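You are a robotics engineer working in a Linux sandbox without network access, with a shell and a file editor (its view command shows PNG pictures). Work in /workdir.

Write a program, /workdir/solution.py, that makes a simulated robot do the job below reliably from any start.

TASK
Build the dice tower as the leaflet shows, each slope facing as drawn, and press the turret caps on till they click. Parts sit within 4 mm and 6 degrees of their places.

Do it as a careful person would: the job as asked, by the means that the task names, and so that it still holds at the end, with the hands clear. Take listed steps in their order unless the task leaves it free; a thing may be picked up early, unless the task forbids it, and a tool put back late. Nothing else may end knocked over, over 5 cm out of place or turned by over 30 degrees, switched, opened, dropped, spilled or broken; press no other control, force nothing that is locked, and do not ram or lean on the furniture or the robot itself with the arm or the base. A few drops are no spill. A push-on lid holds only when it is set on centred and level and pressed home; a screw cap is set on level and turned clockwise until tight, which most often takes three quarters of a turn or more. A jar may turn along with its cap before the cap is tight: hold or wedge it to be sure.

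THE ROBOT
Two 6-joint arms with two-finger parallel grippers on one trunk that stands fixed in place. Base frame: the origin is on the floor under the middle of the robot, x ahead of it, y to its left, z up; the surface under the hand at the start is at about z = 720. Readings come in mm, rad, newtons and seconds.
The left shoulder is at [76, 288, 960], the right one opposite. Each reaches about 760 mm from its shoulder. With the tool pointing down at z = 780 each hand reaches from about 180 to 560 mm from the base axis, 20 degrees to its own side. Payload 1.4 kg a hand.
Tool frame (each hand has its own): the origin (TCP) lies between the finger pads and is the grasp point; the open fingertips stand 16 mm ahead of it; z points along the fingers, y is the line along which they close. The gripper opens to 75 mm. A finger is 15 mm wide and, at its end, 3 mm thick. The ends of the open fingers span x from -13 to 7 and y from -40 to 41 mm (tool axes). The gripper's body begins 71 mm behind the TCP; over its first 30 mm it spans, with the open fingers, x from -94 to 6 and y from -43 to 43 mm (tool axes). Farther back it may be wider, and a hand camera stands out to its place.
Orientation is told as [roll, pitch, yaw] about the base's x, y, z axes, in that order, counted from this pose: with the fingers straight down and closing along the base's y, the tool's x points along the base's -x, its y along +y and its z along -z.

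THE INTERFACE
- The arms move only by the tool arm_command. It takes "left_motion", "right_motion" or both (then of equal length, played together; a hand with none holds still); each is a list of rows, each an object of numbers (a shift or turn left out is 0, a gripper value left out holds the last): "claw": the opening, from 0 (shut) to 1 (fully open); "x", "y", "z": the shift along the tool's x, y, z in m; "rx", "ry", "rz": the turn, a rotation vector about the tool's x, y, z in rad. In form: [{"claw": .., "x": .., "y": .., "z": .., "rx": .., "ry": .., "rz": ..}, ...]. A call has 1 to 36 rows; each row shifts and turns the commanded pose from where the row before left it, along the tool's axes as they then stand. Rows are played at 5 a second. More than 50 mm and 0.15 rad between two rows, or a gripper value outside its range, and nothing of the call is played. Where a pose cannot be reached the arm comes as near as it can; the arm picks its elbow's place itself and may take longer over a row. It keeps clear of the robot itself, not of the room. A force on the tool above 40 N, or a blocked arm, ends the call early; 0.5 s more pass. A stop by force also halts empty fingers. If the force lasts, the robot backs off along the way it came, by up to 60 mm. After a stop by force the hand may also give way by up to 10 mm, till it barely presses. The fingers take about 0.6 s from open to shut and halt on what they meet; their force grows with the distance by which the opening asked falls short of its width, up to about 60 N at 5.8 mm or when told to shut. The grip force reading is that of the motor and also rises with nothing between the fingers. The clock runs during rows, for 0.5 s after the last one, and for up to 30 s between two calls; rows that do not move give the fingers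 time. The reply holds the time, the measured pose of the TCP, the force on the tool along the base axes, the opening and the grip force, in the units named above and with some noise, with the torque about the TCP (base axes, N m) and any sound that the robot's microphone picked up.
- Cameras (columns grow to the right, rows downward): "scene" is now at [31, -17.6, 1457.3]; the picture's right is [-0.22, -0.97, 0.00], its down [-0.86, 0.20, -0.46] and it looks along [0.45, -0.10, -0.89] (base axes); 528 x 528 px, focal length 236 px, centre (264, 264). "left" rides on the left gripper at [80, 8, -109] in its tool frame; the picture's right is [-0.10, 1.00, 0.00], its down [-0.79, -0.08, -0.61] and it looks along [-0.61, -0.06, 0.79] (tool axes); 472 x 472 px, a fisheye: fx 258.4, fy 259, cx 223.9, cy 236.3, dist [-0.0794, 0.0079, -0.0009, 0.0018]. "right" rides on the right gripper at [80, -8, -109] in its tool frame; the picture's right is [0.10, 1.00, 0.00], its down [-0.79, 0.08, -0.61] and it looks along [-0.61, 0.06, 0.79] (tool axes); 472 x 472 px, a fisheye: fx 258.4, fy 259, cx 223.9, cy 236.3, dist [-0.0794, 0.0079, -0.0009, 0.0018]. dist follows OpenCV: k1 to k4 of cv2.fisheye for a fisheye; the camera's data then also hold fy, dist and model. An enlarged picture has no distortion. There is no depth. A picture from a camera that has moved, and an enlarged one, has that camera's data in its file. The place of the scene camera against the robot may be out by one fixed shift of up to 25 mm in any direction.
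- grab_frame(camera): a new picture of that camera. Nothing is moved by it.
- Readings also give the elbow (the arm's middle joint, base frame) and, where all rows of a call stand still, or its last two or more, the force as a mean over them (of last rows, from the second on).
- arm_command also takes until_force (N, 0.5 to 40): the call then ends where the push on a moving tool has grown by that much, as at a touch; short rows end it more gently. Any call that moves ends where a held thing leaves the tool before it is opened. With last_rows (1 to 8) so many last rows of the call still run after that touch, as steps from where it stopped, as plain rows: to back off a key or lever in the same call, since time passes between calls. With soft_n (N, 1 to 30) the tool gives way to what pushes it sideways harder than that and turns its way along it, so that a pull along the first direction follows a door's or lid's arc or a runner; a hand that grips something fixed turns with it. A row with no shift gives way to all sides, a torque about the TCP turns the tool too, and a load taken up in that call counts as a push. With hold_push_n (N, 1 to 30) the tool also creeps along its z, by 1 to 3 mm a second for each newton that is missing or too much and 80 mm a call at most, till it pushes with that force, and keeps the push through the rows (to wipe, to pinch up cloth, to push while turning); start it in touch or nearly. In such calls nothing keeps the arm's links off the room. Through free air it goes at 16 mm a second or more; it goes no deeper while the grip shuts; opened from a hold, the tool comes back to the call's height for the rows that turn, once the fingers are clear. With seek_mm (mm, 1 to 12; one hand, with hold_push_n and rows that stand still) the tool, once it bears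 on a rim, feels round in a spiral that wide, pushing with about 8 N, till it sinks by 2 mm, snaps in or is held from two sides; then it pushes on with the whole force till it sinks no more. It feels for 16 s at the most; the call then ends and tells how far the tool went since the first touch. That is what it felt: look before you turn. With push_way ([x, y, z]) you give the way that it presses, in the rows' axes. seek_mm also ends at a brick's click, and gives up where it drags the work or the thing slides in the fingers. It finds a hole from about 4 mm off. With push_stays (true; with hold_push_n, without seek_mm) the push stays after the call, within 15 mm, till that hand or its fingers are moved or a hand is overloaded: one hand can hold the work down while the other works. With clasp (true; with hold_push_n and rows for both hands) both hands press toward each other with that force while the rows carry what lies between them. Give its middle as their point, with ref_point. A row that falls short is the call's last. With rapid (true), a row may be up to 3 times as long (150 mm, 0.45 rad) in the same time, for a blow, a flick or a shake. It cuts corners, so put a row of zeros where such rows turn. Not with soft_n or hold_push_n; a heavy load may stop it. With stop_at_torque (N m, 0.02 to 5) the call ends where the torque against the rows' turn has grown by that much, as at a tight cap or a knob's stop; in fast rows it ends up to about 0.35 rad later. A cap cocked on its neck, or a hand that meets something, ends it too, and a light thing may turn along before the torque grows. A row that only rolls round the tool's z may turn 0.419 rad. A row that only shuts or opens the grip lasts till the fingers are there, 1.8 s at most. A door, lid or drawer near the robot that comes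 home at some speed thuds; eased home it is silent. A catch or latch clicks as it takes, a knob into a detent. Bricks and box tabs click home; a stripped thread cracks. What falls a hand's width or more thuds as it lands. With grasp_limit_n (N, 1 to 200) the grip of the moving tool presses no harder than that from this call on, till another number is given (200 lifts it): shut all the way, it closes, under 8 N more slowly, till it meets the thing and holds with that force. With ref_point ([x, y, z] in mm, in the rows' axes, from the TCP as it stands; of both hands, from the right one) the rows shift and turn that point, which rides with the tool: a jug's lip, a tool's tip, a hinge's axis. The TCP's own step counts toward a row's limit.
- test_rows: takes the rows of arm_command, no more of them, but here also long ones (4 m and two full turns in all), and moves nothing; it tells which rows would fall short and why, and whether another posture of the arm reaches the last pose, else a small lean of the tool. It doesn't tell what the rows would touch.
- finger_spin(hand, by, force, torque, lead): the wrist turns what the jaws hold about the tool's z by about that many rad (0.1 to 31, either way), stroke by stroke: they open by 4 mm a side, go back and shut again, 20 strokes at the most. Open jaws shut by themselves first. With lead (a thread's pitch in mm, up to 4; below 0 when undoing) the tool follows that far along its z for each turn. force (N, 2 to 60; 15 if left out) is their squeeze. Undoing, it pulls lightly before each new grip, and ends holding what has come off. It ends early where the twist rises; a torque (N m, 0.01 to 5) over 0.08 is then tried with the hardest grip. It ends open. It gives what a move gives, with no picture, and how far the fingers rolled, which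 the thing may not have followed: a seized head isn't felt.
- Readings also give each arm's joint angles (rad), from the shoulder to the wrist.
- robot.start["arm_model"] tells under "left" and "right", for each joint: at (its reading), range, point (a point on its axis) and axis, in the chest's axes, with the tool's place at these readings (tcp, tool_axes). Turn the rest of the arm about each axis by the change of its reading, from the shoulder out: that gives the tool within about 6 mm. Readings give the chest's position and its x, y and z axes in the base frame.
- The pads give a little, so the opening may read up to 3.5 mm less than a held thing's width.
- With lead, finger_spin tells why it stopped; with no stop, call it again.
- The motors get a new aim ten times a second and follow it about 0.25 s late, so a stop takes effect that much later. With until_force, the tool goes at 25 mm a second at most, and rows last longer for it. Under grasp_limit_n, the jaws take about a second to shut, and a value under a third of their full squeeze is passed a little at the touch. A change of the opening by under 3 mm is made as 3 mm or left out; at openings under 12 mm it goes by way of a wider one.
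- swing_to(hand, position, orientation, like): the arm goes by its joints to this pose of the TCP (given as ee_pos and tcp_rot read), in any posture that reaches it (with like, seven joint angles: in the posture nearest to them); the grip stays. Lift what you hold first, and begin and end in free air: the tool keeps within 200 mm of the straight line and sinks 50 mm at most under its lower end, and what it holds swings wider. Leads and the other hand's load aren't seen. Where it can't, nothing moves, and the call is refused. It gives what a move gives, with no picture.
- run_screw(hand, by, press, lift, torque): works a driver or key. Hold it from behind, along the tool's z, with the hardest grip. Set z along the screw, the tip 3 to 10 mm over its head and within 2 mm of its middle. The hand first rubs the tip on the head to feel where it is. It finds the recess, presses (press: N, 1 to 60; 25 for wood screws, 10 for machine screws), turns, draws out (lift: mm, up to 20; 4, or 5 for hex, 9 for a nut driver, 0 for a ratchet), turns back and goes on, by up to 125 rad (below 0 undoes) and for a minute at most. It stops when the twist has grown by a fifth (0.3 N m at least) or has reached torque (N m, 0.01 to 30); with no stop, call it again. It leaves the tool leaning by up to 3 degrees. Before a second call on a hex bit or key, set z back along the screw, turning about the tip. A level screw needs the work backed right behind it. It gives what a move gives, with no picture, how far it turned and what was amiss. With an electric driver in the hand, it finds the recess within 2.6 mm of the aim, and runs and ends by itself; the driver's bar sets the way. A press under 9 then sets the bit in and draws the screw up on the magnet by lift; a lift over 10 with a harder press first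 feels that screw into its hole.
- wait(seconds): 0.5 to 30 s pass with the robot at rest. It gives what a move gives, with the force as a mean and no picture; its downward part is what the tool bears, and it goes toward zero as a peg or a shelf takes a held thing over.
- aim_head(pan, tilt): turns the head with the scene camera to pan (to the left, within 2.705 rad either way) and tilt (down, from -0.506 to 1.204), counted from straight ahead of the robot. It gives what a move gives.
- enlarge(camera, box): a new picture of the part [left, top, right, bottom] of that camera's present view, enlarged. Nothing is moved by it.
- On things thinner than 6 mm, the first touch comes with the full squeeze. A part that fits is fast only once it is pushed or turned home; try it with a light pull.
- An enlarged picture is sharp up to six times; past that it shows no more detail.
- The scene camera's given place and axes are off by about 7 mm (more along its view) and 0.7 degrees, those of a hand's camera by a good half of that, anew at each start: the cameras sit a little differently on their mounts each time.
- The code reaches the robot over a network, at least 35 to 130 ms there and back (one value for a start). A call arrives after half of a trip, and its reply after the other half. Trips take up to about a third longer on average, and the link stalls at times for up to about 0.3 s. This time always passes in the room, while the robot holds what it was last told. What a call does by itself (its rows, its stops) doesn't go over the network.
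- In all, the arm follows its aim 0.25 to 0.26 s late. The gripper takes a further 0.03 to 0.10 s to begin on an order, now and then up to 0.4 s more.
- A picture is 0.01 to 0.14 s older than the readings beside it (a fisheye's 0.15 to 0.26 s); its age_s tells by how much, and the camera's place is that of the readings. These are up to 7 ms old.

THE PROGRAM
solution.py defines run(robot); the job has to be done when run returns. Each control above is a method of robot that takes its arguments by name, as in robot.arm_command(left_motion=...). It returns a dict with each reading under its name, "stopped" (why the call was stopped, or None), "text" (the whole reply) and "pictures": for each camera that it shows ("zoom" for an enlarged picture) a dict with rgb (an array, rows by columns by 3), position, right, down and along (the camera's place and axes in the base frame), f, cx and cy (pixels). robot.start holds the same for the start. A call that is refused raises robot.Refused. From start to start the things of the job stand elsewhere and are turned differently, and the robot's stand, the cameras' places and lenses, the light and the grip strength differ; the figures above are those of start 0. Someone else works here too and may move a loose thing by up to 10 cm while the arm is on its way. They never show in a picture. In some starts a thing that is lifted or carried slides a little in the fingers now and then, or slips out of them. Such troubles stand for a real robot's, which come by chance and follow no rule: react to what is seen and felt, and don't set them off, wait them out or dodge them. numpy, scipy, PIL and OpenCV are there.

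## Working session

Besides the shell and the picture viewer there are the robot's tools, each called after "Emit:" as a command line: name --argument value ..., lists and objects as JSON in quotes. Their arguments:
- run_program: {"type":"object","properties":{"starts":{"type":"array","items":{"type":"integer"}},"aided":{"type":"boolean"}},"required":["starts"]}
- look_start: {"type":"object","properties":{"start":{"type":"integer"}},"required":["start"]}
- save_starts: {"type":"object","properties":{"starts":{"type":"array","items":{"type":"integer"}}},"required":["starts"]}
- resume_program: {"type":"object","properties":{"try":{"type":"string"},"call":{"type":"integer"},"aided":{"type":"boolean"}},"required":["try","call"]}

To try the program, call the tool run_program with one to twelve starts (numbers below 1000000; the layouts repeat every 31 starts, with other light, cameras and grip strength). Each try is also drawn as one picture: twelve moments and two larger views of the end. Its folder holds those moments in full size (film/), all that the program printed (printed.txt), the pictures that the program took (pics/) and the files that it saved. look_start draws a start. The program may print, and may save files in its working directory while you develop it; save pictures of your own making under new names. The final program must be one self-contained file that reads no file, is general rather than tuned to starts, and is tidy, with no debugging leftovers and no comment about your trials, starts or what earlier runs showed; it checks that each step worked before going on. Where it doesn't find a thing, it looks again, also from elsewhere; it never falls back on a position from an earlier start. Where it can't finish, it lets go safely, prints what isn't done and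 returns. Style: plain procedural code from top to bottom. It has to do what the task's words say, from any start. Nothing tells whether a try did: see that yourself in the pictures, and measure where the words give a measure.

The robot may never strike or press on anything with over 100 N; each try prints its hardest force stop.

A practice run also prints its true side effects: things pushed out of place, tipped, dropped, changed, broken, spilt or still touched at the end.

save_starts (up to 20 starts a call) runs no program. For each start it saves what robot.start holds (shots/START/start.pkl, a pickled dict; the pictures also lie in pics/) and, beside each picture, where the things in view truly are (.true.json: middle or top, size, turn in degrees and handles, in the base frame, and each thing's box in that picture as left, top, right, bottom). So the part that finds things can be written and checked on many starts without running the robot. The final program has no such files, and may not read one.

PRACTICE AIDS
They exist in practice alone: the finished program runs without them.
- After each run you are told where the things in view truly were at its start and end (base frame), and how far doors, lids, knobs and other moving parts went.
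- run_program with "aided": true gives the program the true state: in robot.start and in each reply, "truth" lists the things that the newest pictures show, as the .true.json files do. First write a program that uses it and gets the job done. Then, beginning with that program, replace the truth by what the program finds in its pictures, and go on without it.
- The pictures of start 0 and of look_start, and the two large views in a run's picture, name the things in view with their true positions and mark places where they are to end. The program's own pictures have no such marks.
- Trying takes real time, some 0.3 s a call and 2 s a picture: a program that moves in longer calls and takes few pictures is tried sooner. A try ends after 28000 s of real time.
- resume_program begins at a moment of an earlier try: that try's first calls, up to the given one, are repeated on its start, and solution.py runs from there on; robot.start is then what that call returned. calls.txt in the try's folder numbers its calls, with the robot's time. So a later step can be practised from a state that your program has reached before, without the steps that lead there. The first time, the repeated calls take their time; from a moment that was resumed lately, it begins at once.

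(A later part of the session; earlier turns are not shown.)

```bash
cd /workdir; cat src/0_head.py src/1_parts.py src/7_plan.py
```

```text
"""Builds the dice tower of the leaflet.

Every part is found by fitting its edge model to the pictures. The base is set down where both
arms reach it well. Each part is then taken, lined up over its place under the eyes of both hand
cameras, lowered and checked. Lengths are in mm, angles in rad, and poses are 4 x 4 matrices.
"""
from itertools import product

import cv2
import numpy as np
from scipy.optimize import least_squares
from scipy.spatial import ConvexHull
from scipy.spatial.transform import Rotation

TABLE = 720.0
BOARD = 8.0
X, Y, Z = 0, 1, 2
UP = np.array([0.0, 0.0, 1.0])
SIGNS = (-1, 1)


class Record:
    """A plain set of named values."""

    def __init__(self, **values):
        self.__dict__.update(values)


class Trouble(Exception):
    """A step did not work as it should."""


class Replan(Exception):
    """A part lies otherwise than the plan assumed."""


world = Record()


# ---------------------------------------------------------------- poses

def shift(x=0.0, y=0.0, z=0.0):
    T = np.eye(4)
    T[:3, 3] = x, y, z
    return T


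def turn(axis, angle):
    """A turn about one axis; an array of angles gives an array of poses."""
    T = np.tile(np.eye(4), np.shape(angle) + (1, 1))
    i, j = (axis + 1) % 3, (axis + 2) % 3
    T[..., i, i] = T[..., j, j] = np.cos(angle)
    T[..., j, i] = np.sin(angle)
    T[..., i, j] = -np.sin(angle)
    return T


def inverse(T):
    out = T.copy()
    out[..., :3, :3] = np.swapaxes(T[..., :3, :3], -1, -2)
    out[..., :3, 3] = -np.einsum("...ij,...j->...i", out[..., :3, :3], T[..., :3, 3])
    return out


def moved(T, points):
    points = np.asarray(points, float)
    if points.ndim == 1:
        return T[..., :3, :3] @ points + T[..., :3, 3]
    return points @ np.swapaxes(T[..., :3, :3], -1, -2) + T[..., None, :3, 3]


def lifted(pose, height):
    return shift(0, 0, height) @ pose


def from_step(step):
    """The pose of six numbers: a shift and a rotation vector."""
    T = shift(*step[:3])
    T[:3, :3] = Rotation.from_rotvec(step[3:]).as_matrix()
    return T


def to_step(T):
    return np.r_[T[:3, 3], Rotation.from_matrix(T[:3, :3]).as_rotvec()]


def length(v):
    return np.linalg.norm(v, axis=-1)


def unit(v):
    return v / (length(v)[..., None] + 1e-12)


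def heading(T):
    return np.arctan2(T[1, 0], T[0, 0])


def spins(count, axis=Z):
    return turn(axis, np.arange(count) * 2 * np.pi / count)


# ---------------------------------------------------------------- models of the parts

def solid(points, paint=None):
    """A convex piece: its planes, its edges with the normals on both sides, and spots on its faces."""
    points = np.array(points, float)
    hull = ConvexHull(points)
    normals = hull.equations[:, :3]
    lines = [(points[corners[k - 1]], points[corners[k - 2]], normals[i], normals[j])
             for i, (corners, beside) in enumerate(zip(hull.simplices, hull.neighbors))
             for k, j in enumerate(beside) if j > i and normals[i] @ normals[j] < 0.9999]
    planes = hull.equations[np.unique(hull.equations.round(4) + 0.0, axis=0, return_index=True)[1]]
    corners = points[hull.simplices]
    areas = length(np.cross(corners[:, 1] - corners[:, 0], corners[:, 2] - corners[:, 0]))
    dice = np.random.default_rng(0)
    faces = dice.choice(len(areas), min(int(hull.area / 16) + 1, 12000), p=areas / areas.sum())
    spots = np.einsum("ni,nij->nj", dice.dirichlet((1, 1, 1), len(faces)), corners[faces])
    return Record(planes=planes, points=points, lines=lines, spots=spots, normals=normals[faces], paint=paint,
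                  volume=hull.volume)


def block(xs, ys, zs, paint=None):
    return solid(list(product(xs, ys, zs)), paint)


def prism(profile, ys, paint):
    return solid([(x, y, z) for x, z in profile for y in ys], paint)


def rod(x, y, profile, paint=None):
    return solid([(x + r * np.cos(a), y + r * np.sin(a), z)
                  for r, z in profile for a in np.arange(24) * np.pi / 12], paint)


def outline(points, side=1):
    """The rim of a hole or patch in a level face that looks up (side 1) or down (-1)."""
    points = np.array(points, float)
    return Record(planes=None, lines=[(a, b, side * UP, side * UP) for a, b in zip(points, np.roll(points, -1, 0))])


def square(x, y, z, half, side=1):
    return outline([(x + a * half, y + b * half, z) for a, b in ((-1, -1), (1, -1), (1, 1), (-1, 1))], side)


def circle(x, y, z, radius, side=1):
    return outline([(x + radius * np.cos(a), y + radius * np.sin(a), z) for a in np.arange(16) * np.pi / 8], side)


def inside(solids, points):
    hit = np.zeros(len(points), bool)
    for piece in solids:
        hit |= (points @ piece.planes[:, :3].T + piece.planes[:, 3]).max(1) < 0
    return hit


def model(pieces, spacing=2.0):
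    """Joins pieces: points along the edges that show, spots on the outer faces, and boxes to keep clear of."""
    solids = [piece for piece in pieces if piece.planes is not None]
    rows = []
    for piece in pieces:
        for a, b, left, right in piece.lines:
            count = max(1, round(length(b - a) / spacing))
            rows += [np.r_[a + (b - a) * (k + 0.5) / count, unit(b - a), left, right] for k in range(count)]
    edges, along, left, right = np.split(np.array(rows), 4, axis=1)
    bend = (left * right).sum(1)
    filled = sum(inside(solids, edges + 0.1 * (i * left + j * right)) for i, j in ((1, 1), (1, -1), (-1, 1)))
    keep = (bend > 0.9999) | (filled % 2 == 0) | (bend > 0.3) & ~inside(solids, edges + 0.1 * (left + right))
    spots = np.vstack([piece.spots for piece in solids])
    normals = np.vstack([piece.normals for piece in solids])
    paints = np.concatenate([[piece.paint] * len(piece.spots) for piece in solids])
    outer = np.random.default_rng(0).permutation(np.flatnonzero(~inside(solids, spots + 0.1 * normals)))
    corners, volumes = np.vstack([piece.points for piece in solids]), [piece.volume for piece in solids]
    return Record(solids=solids, edges=edges[keep], along=along[keep], left=left[keep], right=right[keep],
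                  smooth=((bend > 0.8) & (bend < 0.9999))[keep],
                  spots=spots[outer], normals=normals[outer], paints=paints[outer],
                  corners=corners, middle=(corners.min(0) + corners.max(0)) / 2,
                  radius=length(np.ptp(corners, axis=0)) / 2, volume=sum(volumes),
                  balance=np.average([piece.points.mean(0) for piece in solids], 0, volumes),
                  boxes=np.array([(piece.points.min(0), piece.points.max(0)) for piece in solids]))


def base_pieces():
    pieces = [block((-62, 62), (-62, 62), (3, 23), "brown"), block((62, 170), (-52, 52), (3, 9), "felt"),
              block((170, 186), (-52, 52), (3, 8), "brown"), block((-50, 174), (-50, 50), (0, 3), "brown")]
    pieces[-1].lines = []
    for s in SIGNS:
        pieces += [block((62, 170.5), (s * 52, s * 62), (3, 30), "brown"),
                   block((170.5, 177.5), (s * 57, s * 62), (3, 30), "brown"),
                   block((177.5, 186), (s * 52, s * 62), (3, 30), "brown"),
                   rod(0, s * 23.5, [(3, 23), (3, 143), (1.5, 145)], "dowel"),
                   square(45, s * 45, 23, 9.3), square(-45, s * 45, 23, 9.3)]
    return pieces


def slope_model(paint, profile):
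    pieces = [prism(profile, (-18, 18), "pale")]
    for s in SIGNS:
        pieces += [block((-33, 33), (s * 18, s * 29), (0, 44), paint),
                   circle(0, s * 23.5, 44, 3.65), circle(0, s * 23.5, 0, 3.65, -1)]
    return model(pieces)


def post_model():
    pieces = [block((-9, 9), (-9, 9), (0, 14), "wood"), block((-4.5, 4.5), (-4.5, 4.5), (14, 150), "wood"),
              rod(0, 0, [(4, 150), (4, 168.5), (2.3, 171)], "wood")]
    for a, b in product(SIGNS, SIGNS):
        pieces.append(solid([(a * x, b * y, z) for z, *sides in ((14, 2.55, 9), (147, 2.55, 9), (150, 3.55, 8.3))
                             for x in sides for y in sides], "wood"))
    return model(pieces)


def plate_model(paint, half, thick, height, cut=(3, 6), notch=(0, 0), printed=()):
    """An upright plate with cut corners, and perhaps a notch in its lower edge or lines printed at some heights."""
    side = [(half - cut[0], 0), (half, cut[1]), (half, height - cut[1]), (half - cut[0], height)]
    ys = (-thick / 2, thick / 2)
    if not notch[0]:
        lines = [np.array([(-16, y, z), (16, y, z), (0, np.sign(y), 0), (0, np.sign(y), 0)]) for y in ys for z in printed]
        return model([prism([(s * x, z) for s in SIGNS for x, z in side], ys, paint), Record(planes=None, lines=lines)])
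    legs = [prism([(s * x, z) for x, z in side + [(notch[0], height), (notch[0], 0)]], ys, paint) for s in SIGNS]
    return model(legs + [block((-notch[0], notch[0]), ys, (notch[1], height), paint)])


def crown_model():
    pieces = [square(a * 45, b * 45, z, 4.8, side) for a, b in product(SIGNS, SIGNS) for z, side in ((10, 1), (0, -1))]
    for s in SIGNS:
        pieces += [block((-58, 58), (s * 30, s * 58), (0, 10), "grey"), block((s * 30, s * 58), (-30, 30), (0, 10), "grey"),
                   block((-16, 16), (s * 46, s * 58), (10, 26), "grey"), block((s * 46, s * 58), (-16, 16), (10, 26), "grey")]
    return model(pieces)


CAP_PROFILE = [(11, 0), (11, 13), (1.4, 30.3), (0.9, 30.6)]


def cap_model():
    return model([rod(0, 0, CAP_PROFILE, "blue"), circle(0, 0, 0, 4.1, -1)], 1.5)


def rack_model(stock):
    pieces = [block((-40, 240), (-120, 120), (0, BOARD), "board"), block((-20, 20), (-102.5, 102.5), (BOARD, 22), "board")]
    return model(pieces + [solid(moved(pose, piece.points), piece.paint)
                           for kind, pose in stock for piece in KINDS[kind].model.solids], 5.0)


def finger_model(side):
    """In the tool's frame, with the fingers shut. Only the edges of its tapered end are looked for."""
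    sections = [(16, -5.3, 0, 2.8), (4, -16.6, 0, 5), (-8, -27.4, 0.7, 7), (-22, -39.8, 1.5, 12.1),
                (-38, -55.3, 2.7, 19.4), (-52, -72, 3.5, 26), (-71, -94, 3.5, 24)]
    rings = [[(x, side * y, z) for x in (back, 5.6) for y in (inner, outer)] for z, back, inner, outer in sections]
    pieces = [solid(a + b) for a, b in zip(rings, rings[1:])]
    for piece in pieces[4:]:
        piece.lines = []
    return model(pieces)


def hand_model():
    return model([block((-94, 6), (-45, 45), (-101, -71)), block((-78, -10), (-34, 34), (-200, -101)),
                  block((-10, 82), (-16, 16), (-150, -125)), block((82, 108), (-24, 24), (-142, -111))], 50)


def kind_of(shape, paint=None, folds=1, rests=(), lookalikes=(), rise=55, berth=0):
    """folds: how many turns about its z look the same; rests: how it may lie other than upright; lookalikes: turns
    about its middle that leave its outline much the same; rise: how far the hand has to go up to be clear of it;
    berth: the further room that an arm has to leave around it."""
    about = shift(*shape.middle)
    return Record(model=shape, paint=paint, folds=folds, rests=[np.eye(4), *rests], rise=rise, berth=berth,
                  lookalikes=[about @ flip @ inverse(about) for flip in lookalikes])


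UPRIGHT, OVER, BACKWARD, FLAT, PRONE = np.eye(4), turn(X, np.pi), turn(Z, np.pi), turn(X, np.pi / 2), turn(Y, np.pi / 2)
SIDEWAYS = [FLAT, inverse(FLAT), PRONE, inverse(PRONE)]
TUMBLED, FLIPS = [OVER, *SIDEWAYS], [BACKWARD, OVER, BACKWARD @ OVER]
KINDS = dict(
    base=kind_of(model(base_pieces(), 3.0), "brown"),
    ramp=kind_of(slope_model("green", [(-33, 0), (-33, 36), (33, 1), (33, 0)]), "green", 1, TUMBLED, FLIPS),
    chute=kind_of(slope_model("orange", [(-33, 43.5), (8, 20), (5.5, 15.7), (-33, 37.8)]), "orange", 1, TUMBLED, FLIPS),
    post=kind_of(post_model(), "wood", 4, [PRONE], [OVER], 85),
    wall=kind_of(plate_model("brick", 40, 4, 133, printed=(6, 17)), "brick", 2, [FLAT]),
    window=kind_of(plate_model("glass", 40, 4, 133), "glass", 2, [FLAT]),
    gate=kind_of(plate_model("red", 40, 4, 133, notch=(24, 36)), "red", 2, [FLAT], [OVER]),
    crown=kind_of(crown_model(), "grey", 4, [OVER]),
    cap=kind_of(cap_model(), "blue", 12, [PRONE, turn(Y, 2.08)]),
    fence=kind_of(plate_model("yellow", 56.5, 6, 34, (2.5, 3)), "yellow", 2, [FLAT]))

PANELS = ("wall", "window", "gate")
PLATES = (*PANELS, "fence")
STOCK = ([("post", shift(0, y, BOARD)) for y in (82.5, 27.5, -27.5, -82.5)]
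         + [("wall", shift(180, y, BOARD)) for y in (82.5, 27.5, -27.5, -82.5)]
         + [("fence", shift(65, 42.5, BOARD) @ turn(Z, np.pi / 2))])
KINDS.update(rack=kind_of(rack_model([]), "board"), full_rack=kind_of(rack_model(STOCK), "board"),
             leaflet=kind_of(model([block((19 * k, 170), (-215, 215), (33 * k, 33 * k + 33)) for k in range(8)], 50)),
             mast=kind_of(model([block((-60, 70), (-50, 50), (0, 800))], 50), berth=25),
             trunk=kind_of(model([block((-100, 165), (-520, 520), (65, 160))], 100), berth=10),
             clutter=kind_of(model([block((180, 900), (-700, 700), (0, 160))], 200)),
             hand=kind_of(hand_model(), berth=25),
             finger_a=kind_of(finger_model(-1), berth=25), finger_b=kind_of(finger_model(1), berth=25),
             wrist=kind_of(model([block((-126, 11), (-44, 44), (-86, 44))], 50), berth=20),
             limb=kind_of(model([block((-45, 45), (-45, 45), (-30, 280))], 50), berth=25))


def step_of(kind, seat, entries, span, within, guides=(), aside=(0, 0), lean=1.0, weights=(1, 1, 0.25, 25, 25), tip=0.0):
    """seat: the part's pose on the base; entries: the heights over it at which it meets what guides it; span: half
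    the width of that fit; within: how exactly it has to meet; guides: the corners whose posts it fits on or between;
    weights: how much an error counts along the part's axes and about its level ones; tip: the slant at which it
    enters, one end first."""
    return Record(kind=kind, seat=seat, entries=entries, within=within, guides=guides, aside=aside, lean=lean, tip=tip,
                  weights=np.array([*weights, max(span, 4)]))


# The leaflet's steps. The base's x runs from the tower to the tray, and an unturned slope falls along it.
CORNERS = ((45, 45), (-45, 45), (45, -45), (-45, -45))
CROSSWISE = turn(Z, np.pi / 2)
STEPS = [step_of("ramp", shift(0, 0, 23), [122], 24, 0.7),
         step_of("chute", shift(0, 0, 67) @ BACKWARD, [78], 24, 0.7),
         step_of("chute", shift(0, 0, 111), [34], 24, 0.7),
         *[step_of("post", shift(x, y, 8), [15], 12, 0.35, aside=(x / 2, y / 2)) for x, y in CORNERS],
         step_of("wall", shift(0, 45, 23), [156, 135], 40, 0.6, CORNERS[:2]),
         step_of("wall", shift(-45, 0, 23) @ CROSSWISE, [156, 135], 40, 0.6, CORNERS[1::2]),
         step_of("window", shift(0, -45, 23), [156, 135], 40, 0.6, CORNERS[2:]),
         step_of("gate", shift(45, 0, 23) @ CROSSWISE, [156, 135], 40, 0.6, CORNERS[::2]),
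         step_of("crown", shift(0, 0, 158), [21], 55, 0.75, CORNERS),
         *[step_of("cap", shift(x, y, 168), [11], 0, 0.55, [(x, y)], lean=0.42) for x, y in CORNERS],
         step_of("fence", shift(174, 0, 8) @ CROSSWISE, [22], 55, 0.5, weights=(0.3, 1, 0.2, 10, 12), tip=0.025)]


# ---------------------------------------------------------------- planning grasps

PAD = 8.0
ACROSS = {X: turn(Z, np.pi / 2), Y: np.eye(4), Z: turn(X, np.pi / 2)}


def hold(point, width, cost, across=ACROSS[Y], pad=PAD, tilts=range(0, 360, 10)):
    """A point of a part that may lie between the pads, pad ahead of the TCP, with the tool tilted by these degrees."""
    poses = shift(*point) @ across @ turn(Y, np.radians(tilts))[:, None] @ spins(2) @ shift(0, 0, -pad)
    return [Record(pose=pose, width=width, cost=cost) for pose in poses.reshape(-1, 4, 4)]


def cap_hold(askew):
    """Holds on a cap with the closing line turned by an angle from right across it toward its axis."""
    profile = np.array([(0, s * radius, z) for s in SIGNS for radius, z in CAP_PROFILE])
    along = profile @ turn(X, askew)[:3, 1]
    return hold(profile[[along.argmin(), along.argmax()]].mean(0), np.ptp(along), 7, turn(X, askew), 10.5)


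SLOPE_HOLDS = ([hold((x, 0, 26), 58, abs(x) / 60) for x in (-20, -10, 0, 10, 20)]
               + [hold((0, y, 28), 66, 3, ACROSS[X]) for y in (-23.5, 23.5)]
               + [hold((0, y, 22), 44, 3, ACROSS[Z]) for y in (-21, 21)])
PANEL_HOLDS = [hold((x, 0, z), 4, abs(x) / 50 + (z - 118) / 20) for x in (-20, 0, 20) for z in (118, 123, 127)]
HOLDS = dict(
    base=[hold((x, y, 20), 10, abs(x - 75) / 40) for x in (80, 110, 150) for y in (-57, 57)],
    ramp=SLOPE_HOLDS, chute=SLOPE_HOLDS, wall=PANEL_HOLDS, window=PANEL_HOLDS, gate=PANEL_HOLDS,
    post=([hold((0, 0, z), 18, (z - 120) / 40) for z in (120, 130, 138)]
          + [hold((2, 0, z), 18, 3 + (125 - z) / 30, pad=11) for z in (60, 125)]),
    crown=[hold((0, 52, z), 12, (z - 19) / 6) for z in (20, 22)],
    cap=([hold((0, 0, z), 22, (z - 8.5) / 6, pad=10.5, tilts=range(37, 330, 5)) for z in (8.5, 10.5)]
         + [hold((0, 0, 15.2), 30.5, 5, ACROSS[Z], 10.5, range(0, 30, 5))]
         + [cap_hold(askew) for askew in (0.25, 0.49, 0.9, 1.2)]),
    fence=[hold((x, 0, 24), 6, abs(x) / 50) for x in (-20, 0, 20)])
# How a part may be set down on its way, to be taken anew.
STAGES = dict(base=[UPRIGHT], ramp=[UPRIGHT, *SIDEWAYS], chute=[UPRIGHT, *SIDEWAYS], post=[PRONE], crown=[UPRIGHT],
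              cap=[UPRIGHT, PRONE])


def grasps_of(kind):
    """The grasps in which the hand keeps clear of the part: the tool's pose in the part's frame, a width and a cost."""
    grasps = []
    for grasp in sum(HOLDS[kind], []):
        balls = hand_balls(grasp.width + 2)
        room = box_distances(moved(grasp.pose, balls[:, :3]), np.eye(4), KINDS[kind].model.boxes) - balls[:, 3]
        if kind == "cap" or room.min() > 0.5:
            grasps.append(grasp)
    return grasps


def place_at(pose, rise, aside=(0, 0), lean=1.25, cost=0.0, step=None):
    """Where a part may lie. It comes down from rise above it, which it may reach from aside; lean limits the tool."""
    return Record(pose=pose, rise=rise, aside=aside, lean=lean, cost=cost, step=step)


def seat_place(step, base_pose):
    rise = max(step.entries[0] + 25, KINDS[step.kind].rise)
    return place_at(base_pose @ step.seat, rise, base_pose[:2, :2] @ step.aside, step.lean, step=step)


def openings(width):
    """A narrow and a wide opening of the fingers for a thing of this width."""
    return min(max(width + 8, 13), OPEN), min(width + 20, OPEN)


def tool_poses(kind, place, grasps):
    """The tool's poses at a place, for each turn of the part that looks the same and each grasp."""
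    return (place.pose @ spins(KINDS[kind].folds))[:, None] @ np.array([grasp.pose for grasp in grasps])


def grasp_costs(arm, kind, place, grasps):
    """How awkward each of those poses is for the arm; infinite where it cannot take them."""
    tools = tool_poses(kind, place, grasps)
    lean, askew = np.arccos(-tools[..., 2, 2].clip(-1, 1)), np.abs(tools[..., 2, 1])
    lowest = (tools[..., 2, :] @ HAND_OUTLINE.T).min(-1) - askew * [grasp.width / 2 + 7 for grasp in grasps]
    fit_for = (lean < place.lean) & (askew < (0.65 if kind != "cap" else 0.2)) & (lowest > ground(place.pose[:3, 3]))
    costs, extra = np.full(lean.shape, np.inf), 0
    for above in (shift(), shift(*place.aside, place.rise)):
        joints = joints_for(arm, above @ tools[fit_for])
        spare, (elbow, sideways) = leeway(arm, joints), joints[:, [2, 4]].T
        strained = 3 * np.exp(-spare / 0.09) + 3 * np.exp(-(elbow / 0.7) ** 3) + 0.15 * sideways ** 2
        extra = extra + np.where(spare > 0.03, strained, np.inf)
    costs[fit_for] = extra + (1.5 * (lean / place.lean) ** 2 + 6 * askew + [grasp.cost for grasp in grasps])[fit_for]
    return costs


def room_at(arm, kind, grasp, tool, rise, gap, things):
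    """The least room that the open hand has in a grasp and on the way up from it. It may brush a board's edge."""
    heights = np.r_[0, 7, np.arange(15, rise, 15), rise]
    joints = joints_for(arm, np.array([lifted(tool, height) for height in heights]))
    itself = [new_thing(kind, tool @ inverse(grasp.pose))] if kind != "cap" else []
    fingers, heel = moved(tool, hand_balls(gap)[:2 * len(FINGER_POINTS), :3]), moved(tool, HEEL)
    if leeway(arm, joints).min() < 0 or (fingers[:, 2] < ground(fingers, 4) - 3).any():
        return -1.0
    if (heel[:, 2] < ground(heel, -8)).any() or clearance(arm, joints[:6], gap, itself).min() < 0.8:
        return -1.0
    room = clearance(arm, joints, gap, things, floor=False).min()
    return min(room, 1.25) if (fingers[:, 2] < ground(fingers, -2)).any() else room


def odd_grasps(part):
    """The usual grasps a little turned, shifted and shallower: those that an arm can take where the part lies."""
    dice, grasps, pad = world.dice, [], shift(0, 0, 10)
    for grasp in dice.choice(world.grasps[part.kind], 12000):
        change = turn(Y, dice.uniform(-0.09, 0.09)) @ shift(dice.uniform(-3, 3), 0, dice.uniform(-3.5, 0))
        grasps.append(Record(pose=grasp.pose @ pad @ change @ inverse(pad), width=grasp.width, cost=grasp.cost))
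    costs = [grasp_costs(arm, part.kind, place_at(part.pose, part.rise), grasps) for arm in world.arms]
    return [grasp for grasp, cost in zip(grasps, np.min(costs, (0, 1))) if np.isfinite(cost)][:500]


def holder_of(part):
    return next((arm for arm in world.arms if arm.held is part), None)


def plan_hop(part, goals, stages, grasps):
    """The first hop of the easiest way to bring a part to one of the goals, perhaps by way of other places.

    Gives the arm, the grasp, the tool's pose at the start, the place to go to and the tool's pose there; or None.
    """
    holder = holder_of(part)
    grasps = grasps + ([Record(pose=inverse(holder.grip), width=holder.gap, cost=0.0)] if holder else [])
    places = [place_at(part.pose, part.rise), *goals, *stages]
    things = [thing for thing in world.things if thing is not part]
    costs = np.array([[grasp_costs(arm, part.kind, place, grasps) for arm in world.arms] for place in places], np.float32)
    checked = np.zeros(costs.shape, bool)
    for a, tool in part.failures:
        alike = np.einsum("...ij,ij", tool_poses(part.kind, places[0], grasps)[..., :3, :3], tool[:3, :3]) > 2.85
        costs[0, a] += 1 + 2.5 * alike
    costs += world.dice.uniform(0, min(len(part.failures), 3) * 0.6, len(grasps))
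    if holder:
        costs[0], checked[0] = np.inf, True
        costs[0, world.arms.index(holder), 0, -1] = 0
    easiest, tolls = costs.min(2), np.array([place.cost for place in places])
    for _ in range(1500):
        onward = [np.where([place in goals for place in places], tolls, np.inf)]
        carried = []
        for _ in range(4):
            carried.append((easiest + onward[-1][:, None, None]).min(0))
            onward.append((easiest + carried[-1]).min((1, 2)) + tolls + 6)
        hops = int(np.argmin([costs_left[0] for costs_left in onward]))
        if not np.isfinite(onward[hops][0]):
            break
        visits, here = [], 0
        for left in range(hops - 1, -1, -1):
            a, g = np.unravel_index((easiest[here] + carried[left]).argmin(), easiest[here].shape)
            there = (easiest[:, a, g] + onward[left]).argmin()
            visits += [(p, a, costs[p, a, :, g].argmin(), g) for p in (here, there)]
            here = there
        tools = [tool_poses(part.kind, places[p], [grasps[g]])[s, 0] for p, _, s, g in visits]
        doubtful = [(visit, tool) for visit, tool in zip(visits, tools) if not checked[visit]]
        if not doubtful:
            return world.arms[visits[0][1]], grasps[visits[0][3]], tools[0], places[visits[1][0]], tools[1]
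        for (p, a, s, g), tool in doubtful:
            room = room_at(world.arms[a], part.kind, grasps[g], tool, places[p].rise, grasps[g].width + 5, things)
            costs[p, a, s, g] += np.inf if room < 1.2 else 2.5 / (room - 0.7) + max(10 - room, 0) / 10 - 0.8
            checked[p, a, s, g], easiest[p, a, g] = True, costs[p, a, :, g].min()
    return None


def footprint(kind, poses):
    shape = KINDS[kind].model
    return moved(poses, np.vstack([shape.edges[::len(shape.edges) // 60 + 1], shape.spots[:40]])) * (1, 1, 0)


def set_on_table(kind, poses):
    """Those of the poses at which a part rests level on the table or on a board, raised to that height."""
    rim = footprint(kind, poses)
    levels = np.array([ground(rim + (x, y, 0)) for x, y in product((-9, 9), (-9, 9))])
    poses = poses.copy()
    poses[:, 2, 3] += levels.max((0, 2))
    return poses[(np.ptp(levels, axis=(0, 2)) == 0) & (depth_inside(world.table, rim).min(1) > 25)]


def free_places(part, count, rest=UPRIGHT):
    """Places where a part can rest, away from all else and from the building site."""
    dice, tries = world.dice, 1500
    poses = turn(Z, dice.uniform(-np.pi, np.pi, tries)) @ resting(part.kind, rest)
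    poses[:, :2, 3] += dice.uniform((220, -450), (600, 520), (tries, 2))
    poses = set_on_table(part.kind, poses)
    rim = footprint(part.kind, poses) + (TABLE + 14) * UP
    room = distances(rim, [thing for thing in world.things if thing is not part], 100).min(1)
    if part.kind != "base":
        room = np.minimum(room, distances(rim, [new_thing("base", world.site)], 160).min(1) - 50)
    return [place_at(poses[k], KINDS[part.kind].rise, cost=40 / room[k]) for k in np.flatnonzero(room > 16)[:count]]


def stages_for(part):
    """Places to set a part down on its way. Caps apart, one that stands upright is kept so."""
    rests = [rest for rest in STAGES.get(part.kind, []) if rest is UPRIGHT or part.kind == "cap" or part.pose[2, 2] < 0.9]
    return [place for rest in rests for place in free_places(part, 50, rest)]


def plan_for(part, goals):
    usual = world.grasps[part.kind]
    return plan_hop(part, goals, stages_for(part), usual) or plan_hop(part, goals, stages_for(part), usual + odd_grasps(part))
```

```bash
cd /workdir; cat src/9_job.py
```

```text
# ---------------------------------------------------------------- taking and setting down

def even_weights(upright=1.0, span=25.0):
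    """How much an error counts along and about the room's axes."""
    return np.diag([1, 1, upright, 25, 25, span])


def grip_doubts(part, mm, degrees):
    """The doubts of a part's pose along and about the tool's axes. A held plate cannot but lie flat between the pads."""
    return ((mm, 0.5, mm), (0.4, degrees, 0.4)) if part.kind in PLATES and holder_of(part) else (mm, degrees)


def allow_for_sliding(views, part):
    """Most edges of an upright part fit at any height, so this tries whether its ends fit better higher up or lower down."""
    fits = [refine(views, part.kind, lifted(part.pose, height), (0.4, 0.4, 2), 0.3, screens_besides(part))
            for height in (0, 5, -5, -10, -15)]
    set_pose(part, max(fits, key=lambda item: item[1] + 0.02 * (item is fits[0]))[0])


def find_in_fingers(arm):
    """Sees how the held part lies, which may have slid or swung between the pads; tells whether it shows."""
    part, pad, fits = arm.held, shift(0, 0, PAD), []
    view, screens = hand_view(arm, moved(part.pose, KINDS[part.kind].model.corners), 20), screens_besides(part)
    for swung, doubt in ((0, 2), (0, 6), (-0.2, 4), (0.2, 4), (-0.4, 4), (0.4, 4)):
        pose = hand_pose(arm) @ pad @ turn(Y, swung) @ inverse(pad) @ arm.grip
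        pose, edges, colours = refine([view], part.kind, pose, *grip_doubts(part, doubt, 1.25 * doubt), screens, hand_pose(arm))
        fits.append((pose, edges * (0.75 + 0.25 * colours)))
        if fits[-1][1] > 0.7:
            break
    pose, quality = max(fits, key=lambda item: item[1] + 0.05 * (item is fits[0]))
    if quality > 0.45:
        set_pose(part, pose)
        arm.grip = inverse(hand_pose(arm)) @ pose
    return quality > 0.45


def check_grip(arm):
    part, before = arm.held, arm.grip
    if not find_in_fingers(arm):
        raise Trouble(f"the {part.kind} does not show in the fingers")
    if not near(part.kind, before, arm.grip, 7, 7):
        raise Replan


def sight_for_taking(arm, part, planned, doubts, needed=True):
    if not look_at_part(arm, part, *doubts) and needed:
        raise Trouble(f"the {part.kind} is not where it was")
    if not near(part.kind, planned, part.pose, 16, 16):
        raise Replan


def take(arm, part, grasp, tool):
    """Takes a part with the tool at the given pose, and lifts it free. The hand pauses where the room gets narrow."""
    planned, held_at = part.pose, inverse(part.pose) @ tool
    narrow, wide = openings(grasp.width)
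    others = [thing for thing in obstacles(arm) if thing is not part]
    room = [room_at(arm, part.kind, grasp, tool, part.rise, gap, others) for gap in (narrow, wide)]
    set_fingers(arm, wide if room[1] > min(4, room[0] - 0.5) else narrow)
    travel_to(arm, lifted(tool, part.rise))
    sight_for_taking(arm, part, planned, ((4, 4, 3), 1 if part.racked else 3, 0.035))
    line_up(arm, lifted(part.pose @ held_at, part.rise), (0, 0, PAD), even_weights(0.3), 2.5)
    heights = np.arange(0, part.rise, 3)
    joints = joints_for(arm, np.array([lifted(part.pose @ held_at, height) for height in heights]))
    tight = heights[clearance(arm, joints, arm.gap, obstacles(arm), floor=False) < 6.5]
    for height, pace in [(tight.max() + 3, 14), (0, 6)] if len(tight) else [(0, 10)]:
        glide(arm, lifted(part.pose @ held_at, height or 1.5), pace, free=height > 0)
        sight_for_taking(arm, part, planned, (1.5, 0.7 if part.racked else 1.5), height > 0)
        if line_up(arm, lifted(part.pose @ held_at, height), (0, 0, PAD), even_weights(0.4 if height else 0.8), 1.1) > 5:
            raise Trouble(f"something keeps the hand from the {part.kind}")
    set_fingers(arm, 0)
    if not max(grasp.width - 4, EMPTY) < arm.gap < grasp.width + 3:
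        raise Trouble(f"the fingers have missed the {part.kind}")
    arm.held, arm.grip, part.home = part, inverse(held_at), part.pose
    rise, part.rise, part.racked = part.rise, KINDS[part.kind].rise, False
    glide(arm, lifted(hand_pose(arm), rise), 10, free=False)
    check_grip(arm)


def let_go(arm, rise):
    """Takes all strain off the arm, opens the fingers and draws them up."""
    arm.held = None
    follow(arm, [joints_now(arm)], free=False)
    set_fingers(arm, openings(arm.gap + 1.5)[0])
    glide(arm, lifted(hand_pose(arm), rise), free=False)


def same_turn(kind, pose, like):
    """The pose of a part, turned in the way that looks the same and comes nearest to another pose."""
    turned = pose @ spins(KINDS[kind].folds)
    return untwisted(kind, turned[np.einsum("nij,ij->n", turned[:, :3, :3], like[:3, :3]).argmax()], like)


def lower_onto(arm, pose, rise):
    """Sets the held part down at a pose from right above it, and lets go."""
    goal = same_turn(arm.held.kind, pose, arm.held.pose) @ inverse(arm.grip)
    glide(arm, lifted(goal, 9))
    line_up(arm, lifted(goal, 7), arm.grip[:3, 3], np.diag([0.3, 0.3, 0.5, 50, 50, 20]), 1.3)
    glide(arm, lifted(goal, -5), 4, free=False)
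    let_go(arm, rise)


def set_down(arm, place, tool):
    part = arm.held
    travel_to(arm, lifted(tool, place.rise))
    check_grip(arm)
    lower_onto(arm, place.pose, place.rise)
    if not look_at_part(arm, part, (3, 3, 2), 3):
        raise Trouble(f"the {part.kind} does not stand as it was set down")
    part.sure = True


def put_back(arm):
    """Sets the held part down where it was taken from or, failing that, on free ground as low as the arm can."""
    part, shape, dice, poses = arm.held, KINDS[arm.held.kind].model, world.dice, []
    for place in free_places(part, 200):
        tool = turn(Z, dice.uniform(-np.pi, np.pi)) @ turn(Y, dice.uniform(-0.8, 0.8)) @ DOWN
        pose, spot = tool @ arm.grip, moved(place.pose, shape.middle)
        lowest = min(moved(pose, shape.corners)[:, 2].min(), (HAND_OUTLINE @ tool[2]).min() - 5)
        poses.append(shift(*(spot - moved(pose, shape.middle))[:2], ground(spot) - lowest) @ pose)
    for pose in [part.home, *sorted(poses, key=lambda pose: moved(pose, shape.balance)[2])]:
        joints = joints_for(arm, np.array([lifted(pose, height) for height in (5, 30, part.rise)]) @ inverse(arm.grip))
        if leeway(arm, joints).min() > 0 and clearance(arm, joints, arm.gap, obstacles(arm), part, False).min() > -3:
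            travel(arm, joints[-1])
            lower_onto(arm, pose, part.rise)
            part.sure = part.kind == "base"
            return
    raise Trouble(f"no place to set the {part.kind} down")


# ---------------------------------------------------------------- building a part in

def post_watch(arm, step):
    """Brings the other hand to where its camera sees best how the held part meets its seat."""
    part, edges = arm.held, KINDS[step.kind].model.edges
    seat = same_turn(part.kind, the_base().pose @ step.seat, part.pose)
    hovering, lower = lifted(seat, step.entries[-1] + 4), edges[edges[:, 2] < 30]
    tools = np.array([hovering, seat]) @ inverse(arm.grip)
    marks = moved(hovering, lower[::len(lower) // 30 + 1])
    marks = np.vstack([marks, marks[::2] * (1, 1, 0) + (hovering[2, 3] - 3) * UP])
    postures = [joints for joints in joints_for(arm, tools) if leeway(arm, joints) > -0.1]
    watch(other(arm), part, marks, moved(tools[0], arm.mount[:3, 3]), postures)


def look_at_work(arm, part, point):
    """Fits a part and the tower together, in the pictures of all three cameras.

    Gives the views and how well the part fits.
    """
    base, parts, radius = the_base(), built_in(), max(KINDS[part.kind].model.radius + 15, 80)
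    views = [hand_view(arm, point, radius), hand_view(other(arm), point, radius, 2.5, 0.5), head_view(point, 130, 2.5, 0.3)]
    stand = hinge(base.pose, point, 2.0, 0.5)
    tower = [body(KINDS["base"].model, stand)] + [
        body(KINDS[thing.kind].model, stand + hinge(thing.seat, thing.seat[:3, 3], 0.3, 0.4)) for thing in parts]
    work = body(KINDS[part.kind].model, hinge(part.pose, middle_of(part), *grip_doubts(part, 2.0, 2.0), hand_pose(arm)))
    screens = screens_besides(base, part, *parts)
    for view, loose in zip(views, (stand[0], views[1].chain[0], views[2].chain[0])):
        search([view], tower, loose, screens + [work], 2000)
    search(views, [work], work.chain[0], screens + tower)
    fit(views, tower + [work], screens, (4, 3, 2, 2))
    if np.average([item.agree for item in tower], weights=[item.count + 1 for item in tower]) < 0.45:
        raise Trouble("the tower is not where it was")
    for thing, fitted in zip(parts, tower[1:]):
        thing.seat = chained(fitted.chain[2:])
        if fitted.count > 200 and fitted.agree < 0.25:
            thing.step, thing.sure = None, False
            raise Trouble(f"the {thing.kind} has left its place")
    set_pose(base, chained(stand))
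    part.pose = untwisted(part.kind, chained(work.chain), part.pose)
    for view in views:
        view.chain = [link(chained(view.chain))]
    return views, work.agree


def entry_pose(step, part, height):
    """The pose for a part at a height over its seat, allowing for how the posts that guide it lean."""
    nominal = np.array([(x, y, 167.0) for x, y in step.guides])
    lean = np.eye(4)
    if len(nominal):
        tops = np.array([moved(post.seat, (0, 0, 159)) for post in all_of("post")])
        tops = tops[length(tops - nominal[:, None]).argmin(1)]
        a, b = ((points - points.mean(0)) @ (1, 1j, 0) for points in (nominal, tops))
        lean = shift(*tops.mean(0)[:2]) @ turn(Z, np.angle(np.vdot(a, b) + 1)) @ shift(*-nominal.mean(0)[:2])
    return same_turn(part.kind, the_base().pose @ lean @ lifted(step.seat, height), part.pose)


def height_over(step, part, points=((0, 0, 0),)):
    """How far the highest of some points of a part, by default the middle of its foot, is over its seat."""
    return moved(inverse(the_base().pose) @ part.pose, points)[:, 2].max() - step.seat[2, 3]


def hover_at(arm, step, entry, within):
    """Lines the held part up just over an entry, such that turning the shoulder alone leads it in.

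    Tells how fast that lowers it.
    """
    part = arm.held
    for attempt in range(6):
        views, quality = look_at_work(arm, part, entry_pose(step, part, entry)[:3, 3])
        if quality < 0.45:
            raise Trouble(f"the {part.kind} is not in the fingers as it was")
        if attempt == 0:
            allow_for_sliding(views, part)
        arm.grip = inverse(hand_pose(arm)) @ part.pose
        pose = entry_pose(step, part, entry + step.tip * step.weights[5]) @ turn(Y, step.tip)
        joints, foot = joints_for(arm, pose @ inverse(arm.grip)), arm.grip[:3, 3]
        if leeway(arm, joints) < -0.01:
            raise Trouble(f"the {arm.name} arm cannot hold the {part.kind} over its place")
        sink = jacobian(arm, joints, foot)[:3, 1]
        goal, slant = tool_pose(arm, joints + SHOULDER * 3.5 / sink[2]), np.eye(6)
        slant[:2, 2] = -sink[:2] / sink[2]
        weights = step.weights[:, None] * np.kron(np.eye(2), pose[:3, :3].T) @ slant
        if length(error_from(arm, goal, foot, weights)) < within * (1.2 + 0.15 * attempt):
            break
        far = length(moved(goal, foot) - part.pose[:3, 3]) > 12
        if far:
            glide(arm, lifted(goal, 2), 10)
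        if line_up(arm, goal, foot, weights, max(within, 1.3 * far)) > 6:
            raise Trouble(f"something keeps the {part.kind} from its place")
    return sink[2]


def push_on(arm, force, point):
    """Pushes with a force from where the tool is."""
    follow(arm, [joints_now(arm)], beyond=strain(arm, joints_now(arm), np.array(force, float), point), free=False)


def jiggle(arm, step, down, aside, tip=0.0):
    """Bears down on the held part while pushing it in circles round its place and twisting it to and fro."""
    part, angles = arm.held, np.arange(1, 17) * np.pi / 8
    pose = entry_pose(step, part, height_over(step, part)) @ turn(Y, tip)
    joints = joints_near(arm, pose @ inverse(arm.grip), joints_now(arm))
    across = np.c_[np.cos(2 * angles), np.sin(2 * angles)] * step.weights[:2] @ pose[:2, :2].T
    wrenches = np.r_[aside * np.c_[across, np.zeros((16, 3)), 72 * np.sin(angles)], np.zeros((1, 6))] - down * np.eye(6)[2]
    loose = joints - arm.offsets + np.where(SHOULDER, arm.trail[1], arm.trail.mean(0)) + load_strain(arm, joints)
    send(arm, loose + wrenches @ jacobian(arm, joints, arm.grip[:3, 3]) / STIFFNESS)


def enter(arm, step, entry, within):
    """Lines the held part up, dips it into an entry and feels for the opening if need be. Tells if it is in."""
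    part, corners = arm.held, KINDS[step.kind].model.corners
    sink = hover_at(arm, step, entry, within)
    depth = height_over(step, part) - entry + 5.5
    follow(arm, joints_now(arm) - np.outer(eased(3), SHOULDER) * depth / sink, free=False)
    for aside in (1.2, 1.7, 2.2, 2.7, None):
        if length((inverse(entry_pose(step, part, 0)) @ part.pose)[:2, 3] * step.weights[:2]) > 5:
            break
        if height_over(step, part, corners[corners[:, 2] == 0]) < entry - 2:
            return True
        if aside:
            jiggle(arm, step, 2.0, aside, step.tip)
    return False


def lower_to(arm, step, height):
    """Slides the held part down to a height over its seat, and eases it on where it sticks. Tells if it got there."""
    part, stalls = arm.held, 0
    while height_over(step, part) > height + (3 if height else 2 + 1.2 * stalls):
        if stalls == 4:
            return False
        before = height_over(step, part)
        next_height = max(before - 30, height - (3 if height == 0 else 0))
        glide(arm, entry_pose(step, part, next_height) @ inverse(arm.grip), 7, free=False)
        if before - height_over(step, part) < max(0.3 * (before - next_height), 1):
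            stalls += 1
            jiggle(arm, step, 1 + 2 * stalls, 1.4 + 0.5 * stalls)
    return True


def press_cap(arm, step, clicks):
    """Presses harder and harder till there is a further click."""
    for force in (6, 11, 16, 21, 26, 31):
        if world.clicks == clicks:
            push_on(arm, (0, 0, -force), arm.grip[:3, 3])
    return world.clicks > clicks or height_over(step, arm.held) < 1.5


def slide_in(arm, step):
    """Leads the held part through its entries and down to its seat. Tells if it got there."""
    clicks, last = world.clicks, 4 if step.kind == "cap" else 0
    for entry, then in zip(step.entries, [height + 8 for height in step.entries[1:]] + [last]):
        if not (enter(arm, step, entry, step.within if then == last else 1.3) and lower_to(arm, step, then)):
            return False
    if step.kind == "cap":
        return press_cap(arm, step, clicks)
    push_on(arm, (0, 0, -6), arm.grip[:3, 3])
    return True


def note_if_seated(part, step):
    """Notes a part as built in if it lies in its place; tells whether it does."""
    seat = inverse(the_base().pose) @ part.pose
    if near(part.kind, step.seat, seat, 3, 4.5):
        part.step, part.seat = step, seat
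    return part.step is step


def check_seat(arm, part, step):
    """Looks whether a part that has been let go sits in its place, if need be again from elsewhere."""
    seat = same_turn(part.kind, step.seat, inverse(the_base().pose) @ part.pose)
    for again in (False, True):
        if again:
            watch(arm, part, marks_on(part), (hand_pose(other(arm)) @ other(arm).mount)[:3, 3], [joints_now(other(arm))])
        views, quality = look_at_work(arm, part, middle_of(part))
        seated = body(KINDS[part.kind].model, hinge(the_base().pose @ seat, middle_of(part), 0.4, 0.4))
        fit(views, [seated], screens_besides(part), (3, 2, 2))
        if seated.agree > quality - 0.02:
            part.pose, quality = chained(seated.chain), seated.agree
        if quality > 0.55 and note_if_seated(part, step):
            return
    raise Trouble(f"the {part.kind} does not sit right")


def build_in(arm, place, tool):
    part, step = arm.held, place.step
    travel_to(arm, shift(*place.aside, place.rise) @ tool)
    check_grip(arm)
    post_watch(arm, step)
    for _ in range(4):
        if slide_in(arm, step):
            break
        glide(arm, lifted(hand_pose(arm), step.entries[0] + 14 - height_over(step, part)), 8, free=False)
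    else:
        raise Trouble(f"the {part.kind} does not go into its place")
    part.rise = place.rise
    let_go(arm, min(place.rise, 153 - step.seat[2, 3] if step.kind in ("ramp", "chute") else 70) + 10)
    check_seat(arm, part, step)


# ---------------------------------------------------------------- the job

def hop(parts, goals):
    """Moves the first of the parts that can be taken one hop toward one of the goals; tells whether it is there."""
    for part in parts:
        holder = holder_of(part)
        if not holder and not part.sure:
            look_closely(part)
            raise Replan
        if not holder and not part.racked:
            set_pose(part, settled(part.kind, part.pose, 5))
        plan = plan_for(part, goals)
        if plan:
            break
        if holder:
            put_back(holder)
            raise Replan
    else:
        raise Trouble(f"no way to take the {parts[0].kind}")
    arm, grasp, start, place, end = plan
    try:
        park(other(arm))
        if not holder:
            take(arm, part, grasp, start)
        (build_in if place.step else set_down)(arm, place, end)
    except Trouble:
        part.failures.append((world.arms.index(arm), start))
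        part.sure = part.racked or part.kind == "base"
        raise
    return place in goals


def back_off(arm):
    """After trouble: strikes off a part that has fallen, opens the fingers unless they hold one, and rises clear."""
    if arm.held and arm.gap < EMPTY:
        part, arm.held = arm.held, None
        if part.kind == "base":
            set_pose(part, shift(*part.pose[:2, 3], TABLE) @ turn(Z, heading(part.pose)))
        else:
            world.things.remove(part)
    if arm.held:
        find_in_fingers(arm)
    elif EMPTY < arm.gap < OPEN - 10:
        set_fingers(arm, openings(arm.gap)[0])
    for _ in range(8):
        higher = lifted(hand_pose(arm), 25)
        room = clearance(arm, joints_now(arm)[None], arm.gap, obstacles(arm), arm.held)[0]
        if room > 18 or leeway(arm, joints_for(arm, higher)) < 0:
            break
        glide(arm, higher, free=False)


def building_site():
    """The best place for the base where both arms reach every seat, and the parts that are in its way."""
    sites = np.array([shift(x, y) @ turn(Z, yaw) for x, y, yaw in product(
        (340, 360, 380, 400, 420), range(-170, 20, 20), (-0.35, -0.22, -0.08))])
    found = []
    for pose in set_on_table("base", sites):
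        there = [new_thing("base", pose)]
        in_the_way = [part for part in loose_parts()
                      if distances(moved(part.pose, KINDS[part.kind].model.corners), there, 99).min() < 45]
        work = sum(10 if part.racked else 1 for part in in_the_way) + 0.7 * (not near("base", the_base().pose, pose, 20, 7))
        farthest = min(length((pose @ STEPS[-1].seat - arm.root)[:2, 3]) for arm in world.arms)
        awkward = length((pose[:2, 3] - (375, -75)) / 70) + abs(heading(pose) + 0.25) * 3 + max(farthest - 520, 0) / 40
        found.append((work + awkward, pose, in_the_way))
    if not found:
        raise Trouble("there is no level place to build on")
    return min(found, key=lambda item: item[0])[1:]


def ready_base():
    """Tells whether the base stands free on the building site; if not, makes one hop toward that."""
    base, held = the_base(), next((arm.held for arm in world.arms if arm.held), None)
    world.site, in_the_way = building_site()
    if near("base", base.pose, world.site, 20, 7) and (held.kind == STEPS[0].kind if held else not in_the_way):
        return True
    part = held or (in_the_way + [base])[0]
    if part is base:
        hop([base], [place_at(world.site, KINDS["base"].rise)])
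    else:
        places = free_places(part, 300)
        for place in places:
            place.cost += max(min(length(place.pose[:2, 3] - arm.root[:2, 3]) for arm in world.arms) - 380, 0) / 20
        hop([part], sorted(places, key=lambda place: place.cost)[:40])
    return False


def do_step():
    """One hop toward having the first open step done; tells whether it is."""
    if not built_in() and not ready_base():
        return False
    step = open_steps()[0]
    for arm in world.arms:
        if arm.held and arm.held.kind != step.kind:
            put_back(arm)
    parts = [part for part in all_of(step.kind) if not part.step]
    if not parts:
        hunt(step.kind)
        return False
    if any(part.sure and not holder_of(part) and note_if_seated(part, step) for part in parts):
        return True
    seat = seat_place(step, the_base().pose)
    parts.sort(key=lambda part: (len(part.failures) // 2, length(middle_of(part) - seat.pose[:3, 3])))
    begun = [part for part in parts if holder_of(part)] + [part for part in parts if near(step.kind, seat.pose, part.pose, 40, 30)]
    return hop(begun[:1] or parts, [seat])


def persist():
    """Works at the next step till it is done, and takes stock anew after each trouble."""
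    troubles, upset = 0, False
    for _ in range(36):
        try:
            if upset:
                for arm in world.arms:
                    back_off(arm)
                survey()
                upset = False
            if do_step():
                return
        except Replan:
            continue
        except (Trouble, ValueError) as trouble:
            troubles, upset = troubles + 1, True
            if troubles > 8:
                raise Trouble(trouble)
            print(f"Trying again: {trouble}.")
    raise Trouble("no progress")


def withdraw(arm):
    """Sets down what the hand still holds, and takes it clear of the tower."""
    try:
        if open_steps():
            back_off(arm)
        if arm.held:
            put_back(arm)
        park(arm)
    except Trouble as trouble:
        print(f"The {arm.name} hand is not clear: {trouble}.")


def set_up(robot):
    world.robot, world.lenses, world.dice = robot, robot.start["pictures"], np.random.default_rng(0)
    world.arms = [new_arm("left", 1), new_arm("right", -1)]
    world.things = [new_thing(kind, shift(0, 0, TABLE)) for kind in ("mast", "trunk")]
    world.mirages, world.boards, world.clicks = [], [], 0
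    world.grasps = {kind: grasps_of(kind) for kind in HOLDS}
    note(robot.start)
    for arm in world.arms:
        arm.mount = inverse(hand_pose(arm)) @ camera_pose(world.lenses[arm.name])
    for arm in world.arms:
        aim_afresh(arm)


def run(robot):
    set_up(robot)
    try:
        get_bearings()
        for _ in range(2 * len(STEPS)):
            if open_steps():
                persist()
    except Trouble as trouble:
        print(f"Stopped: {trouble}.")
    for arm in world.arms:
        withdraw(arm)
    if open_steps():
        print(f"Not built in: {', '.join(step.kind for step in open_steps())}.")
    else:
        print("The tower is built.")
```

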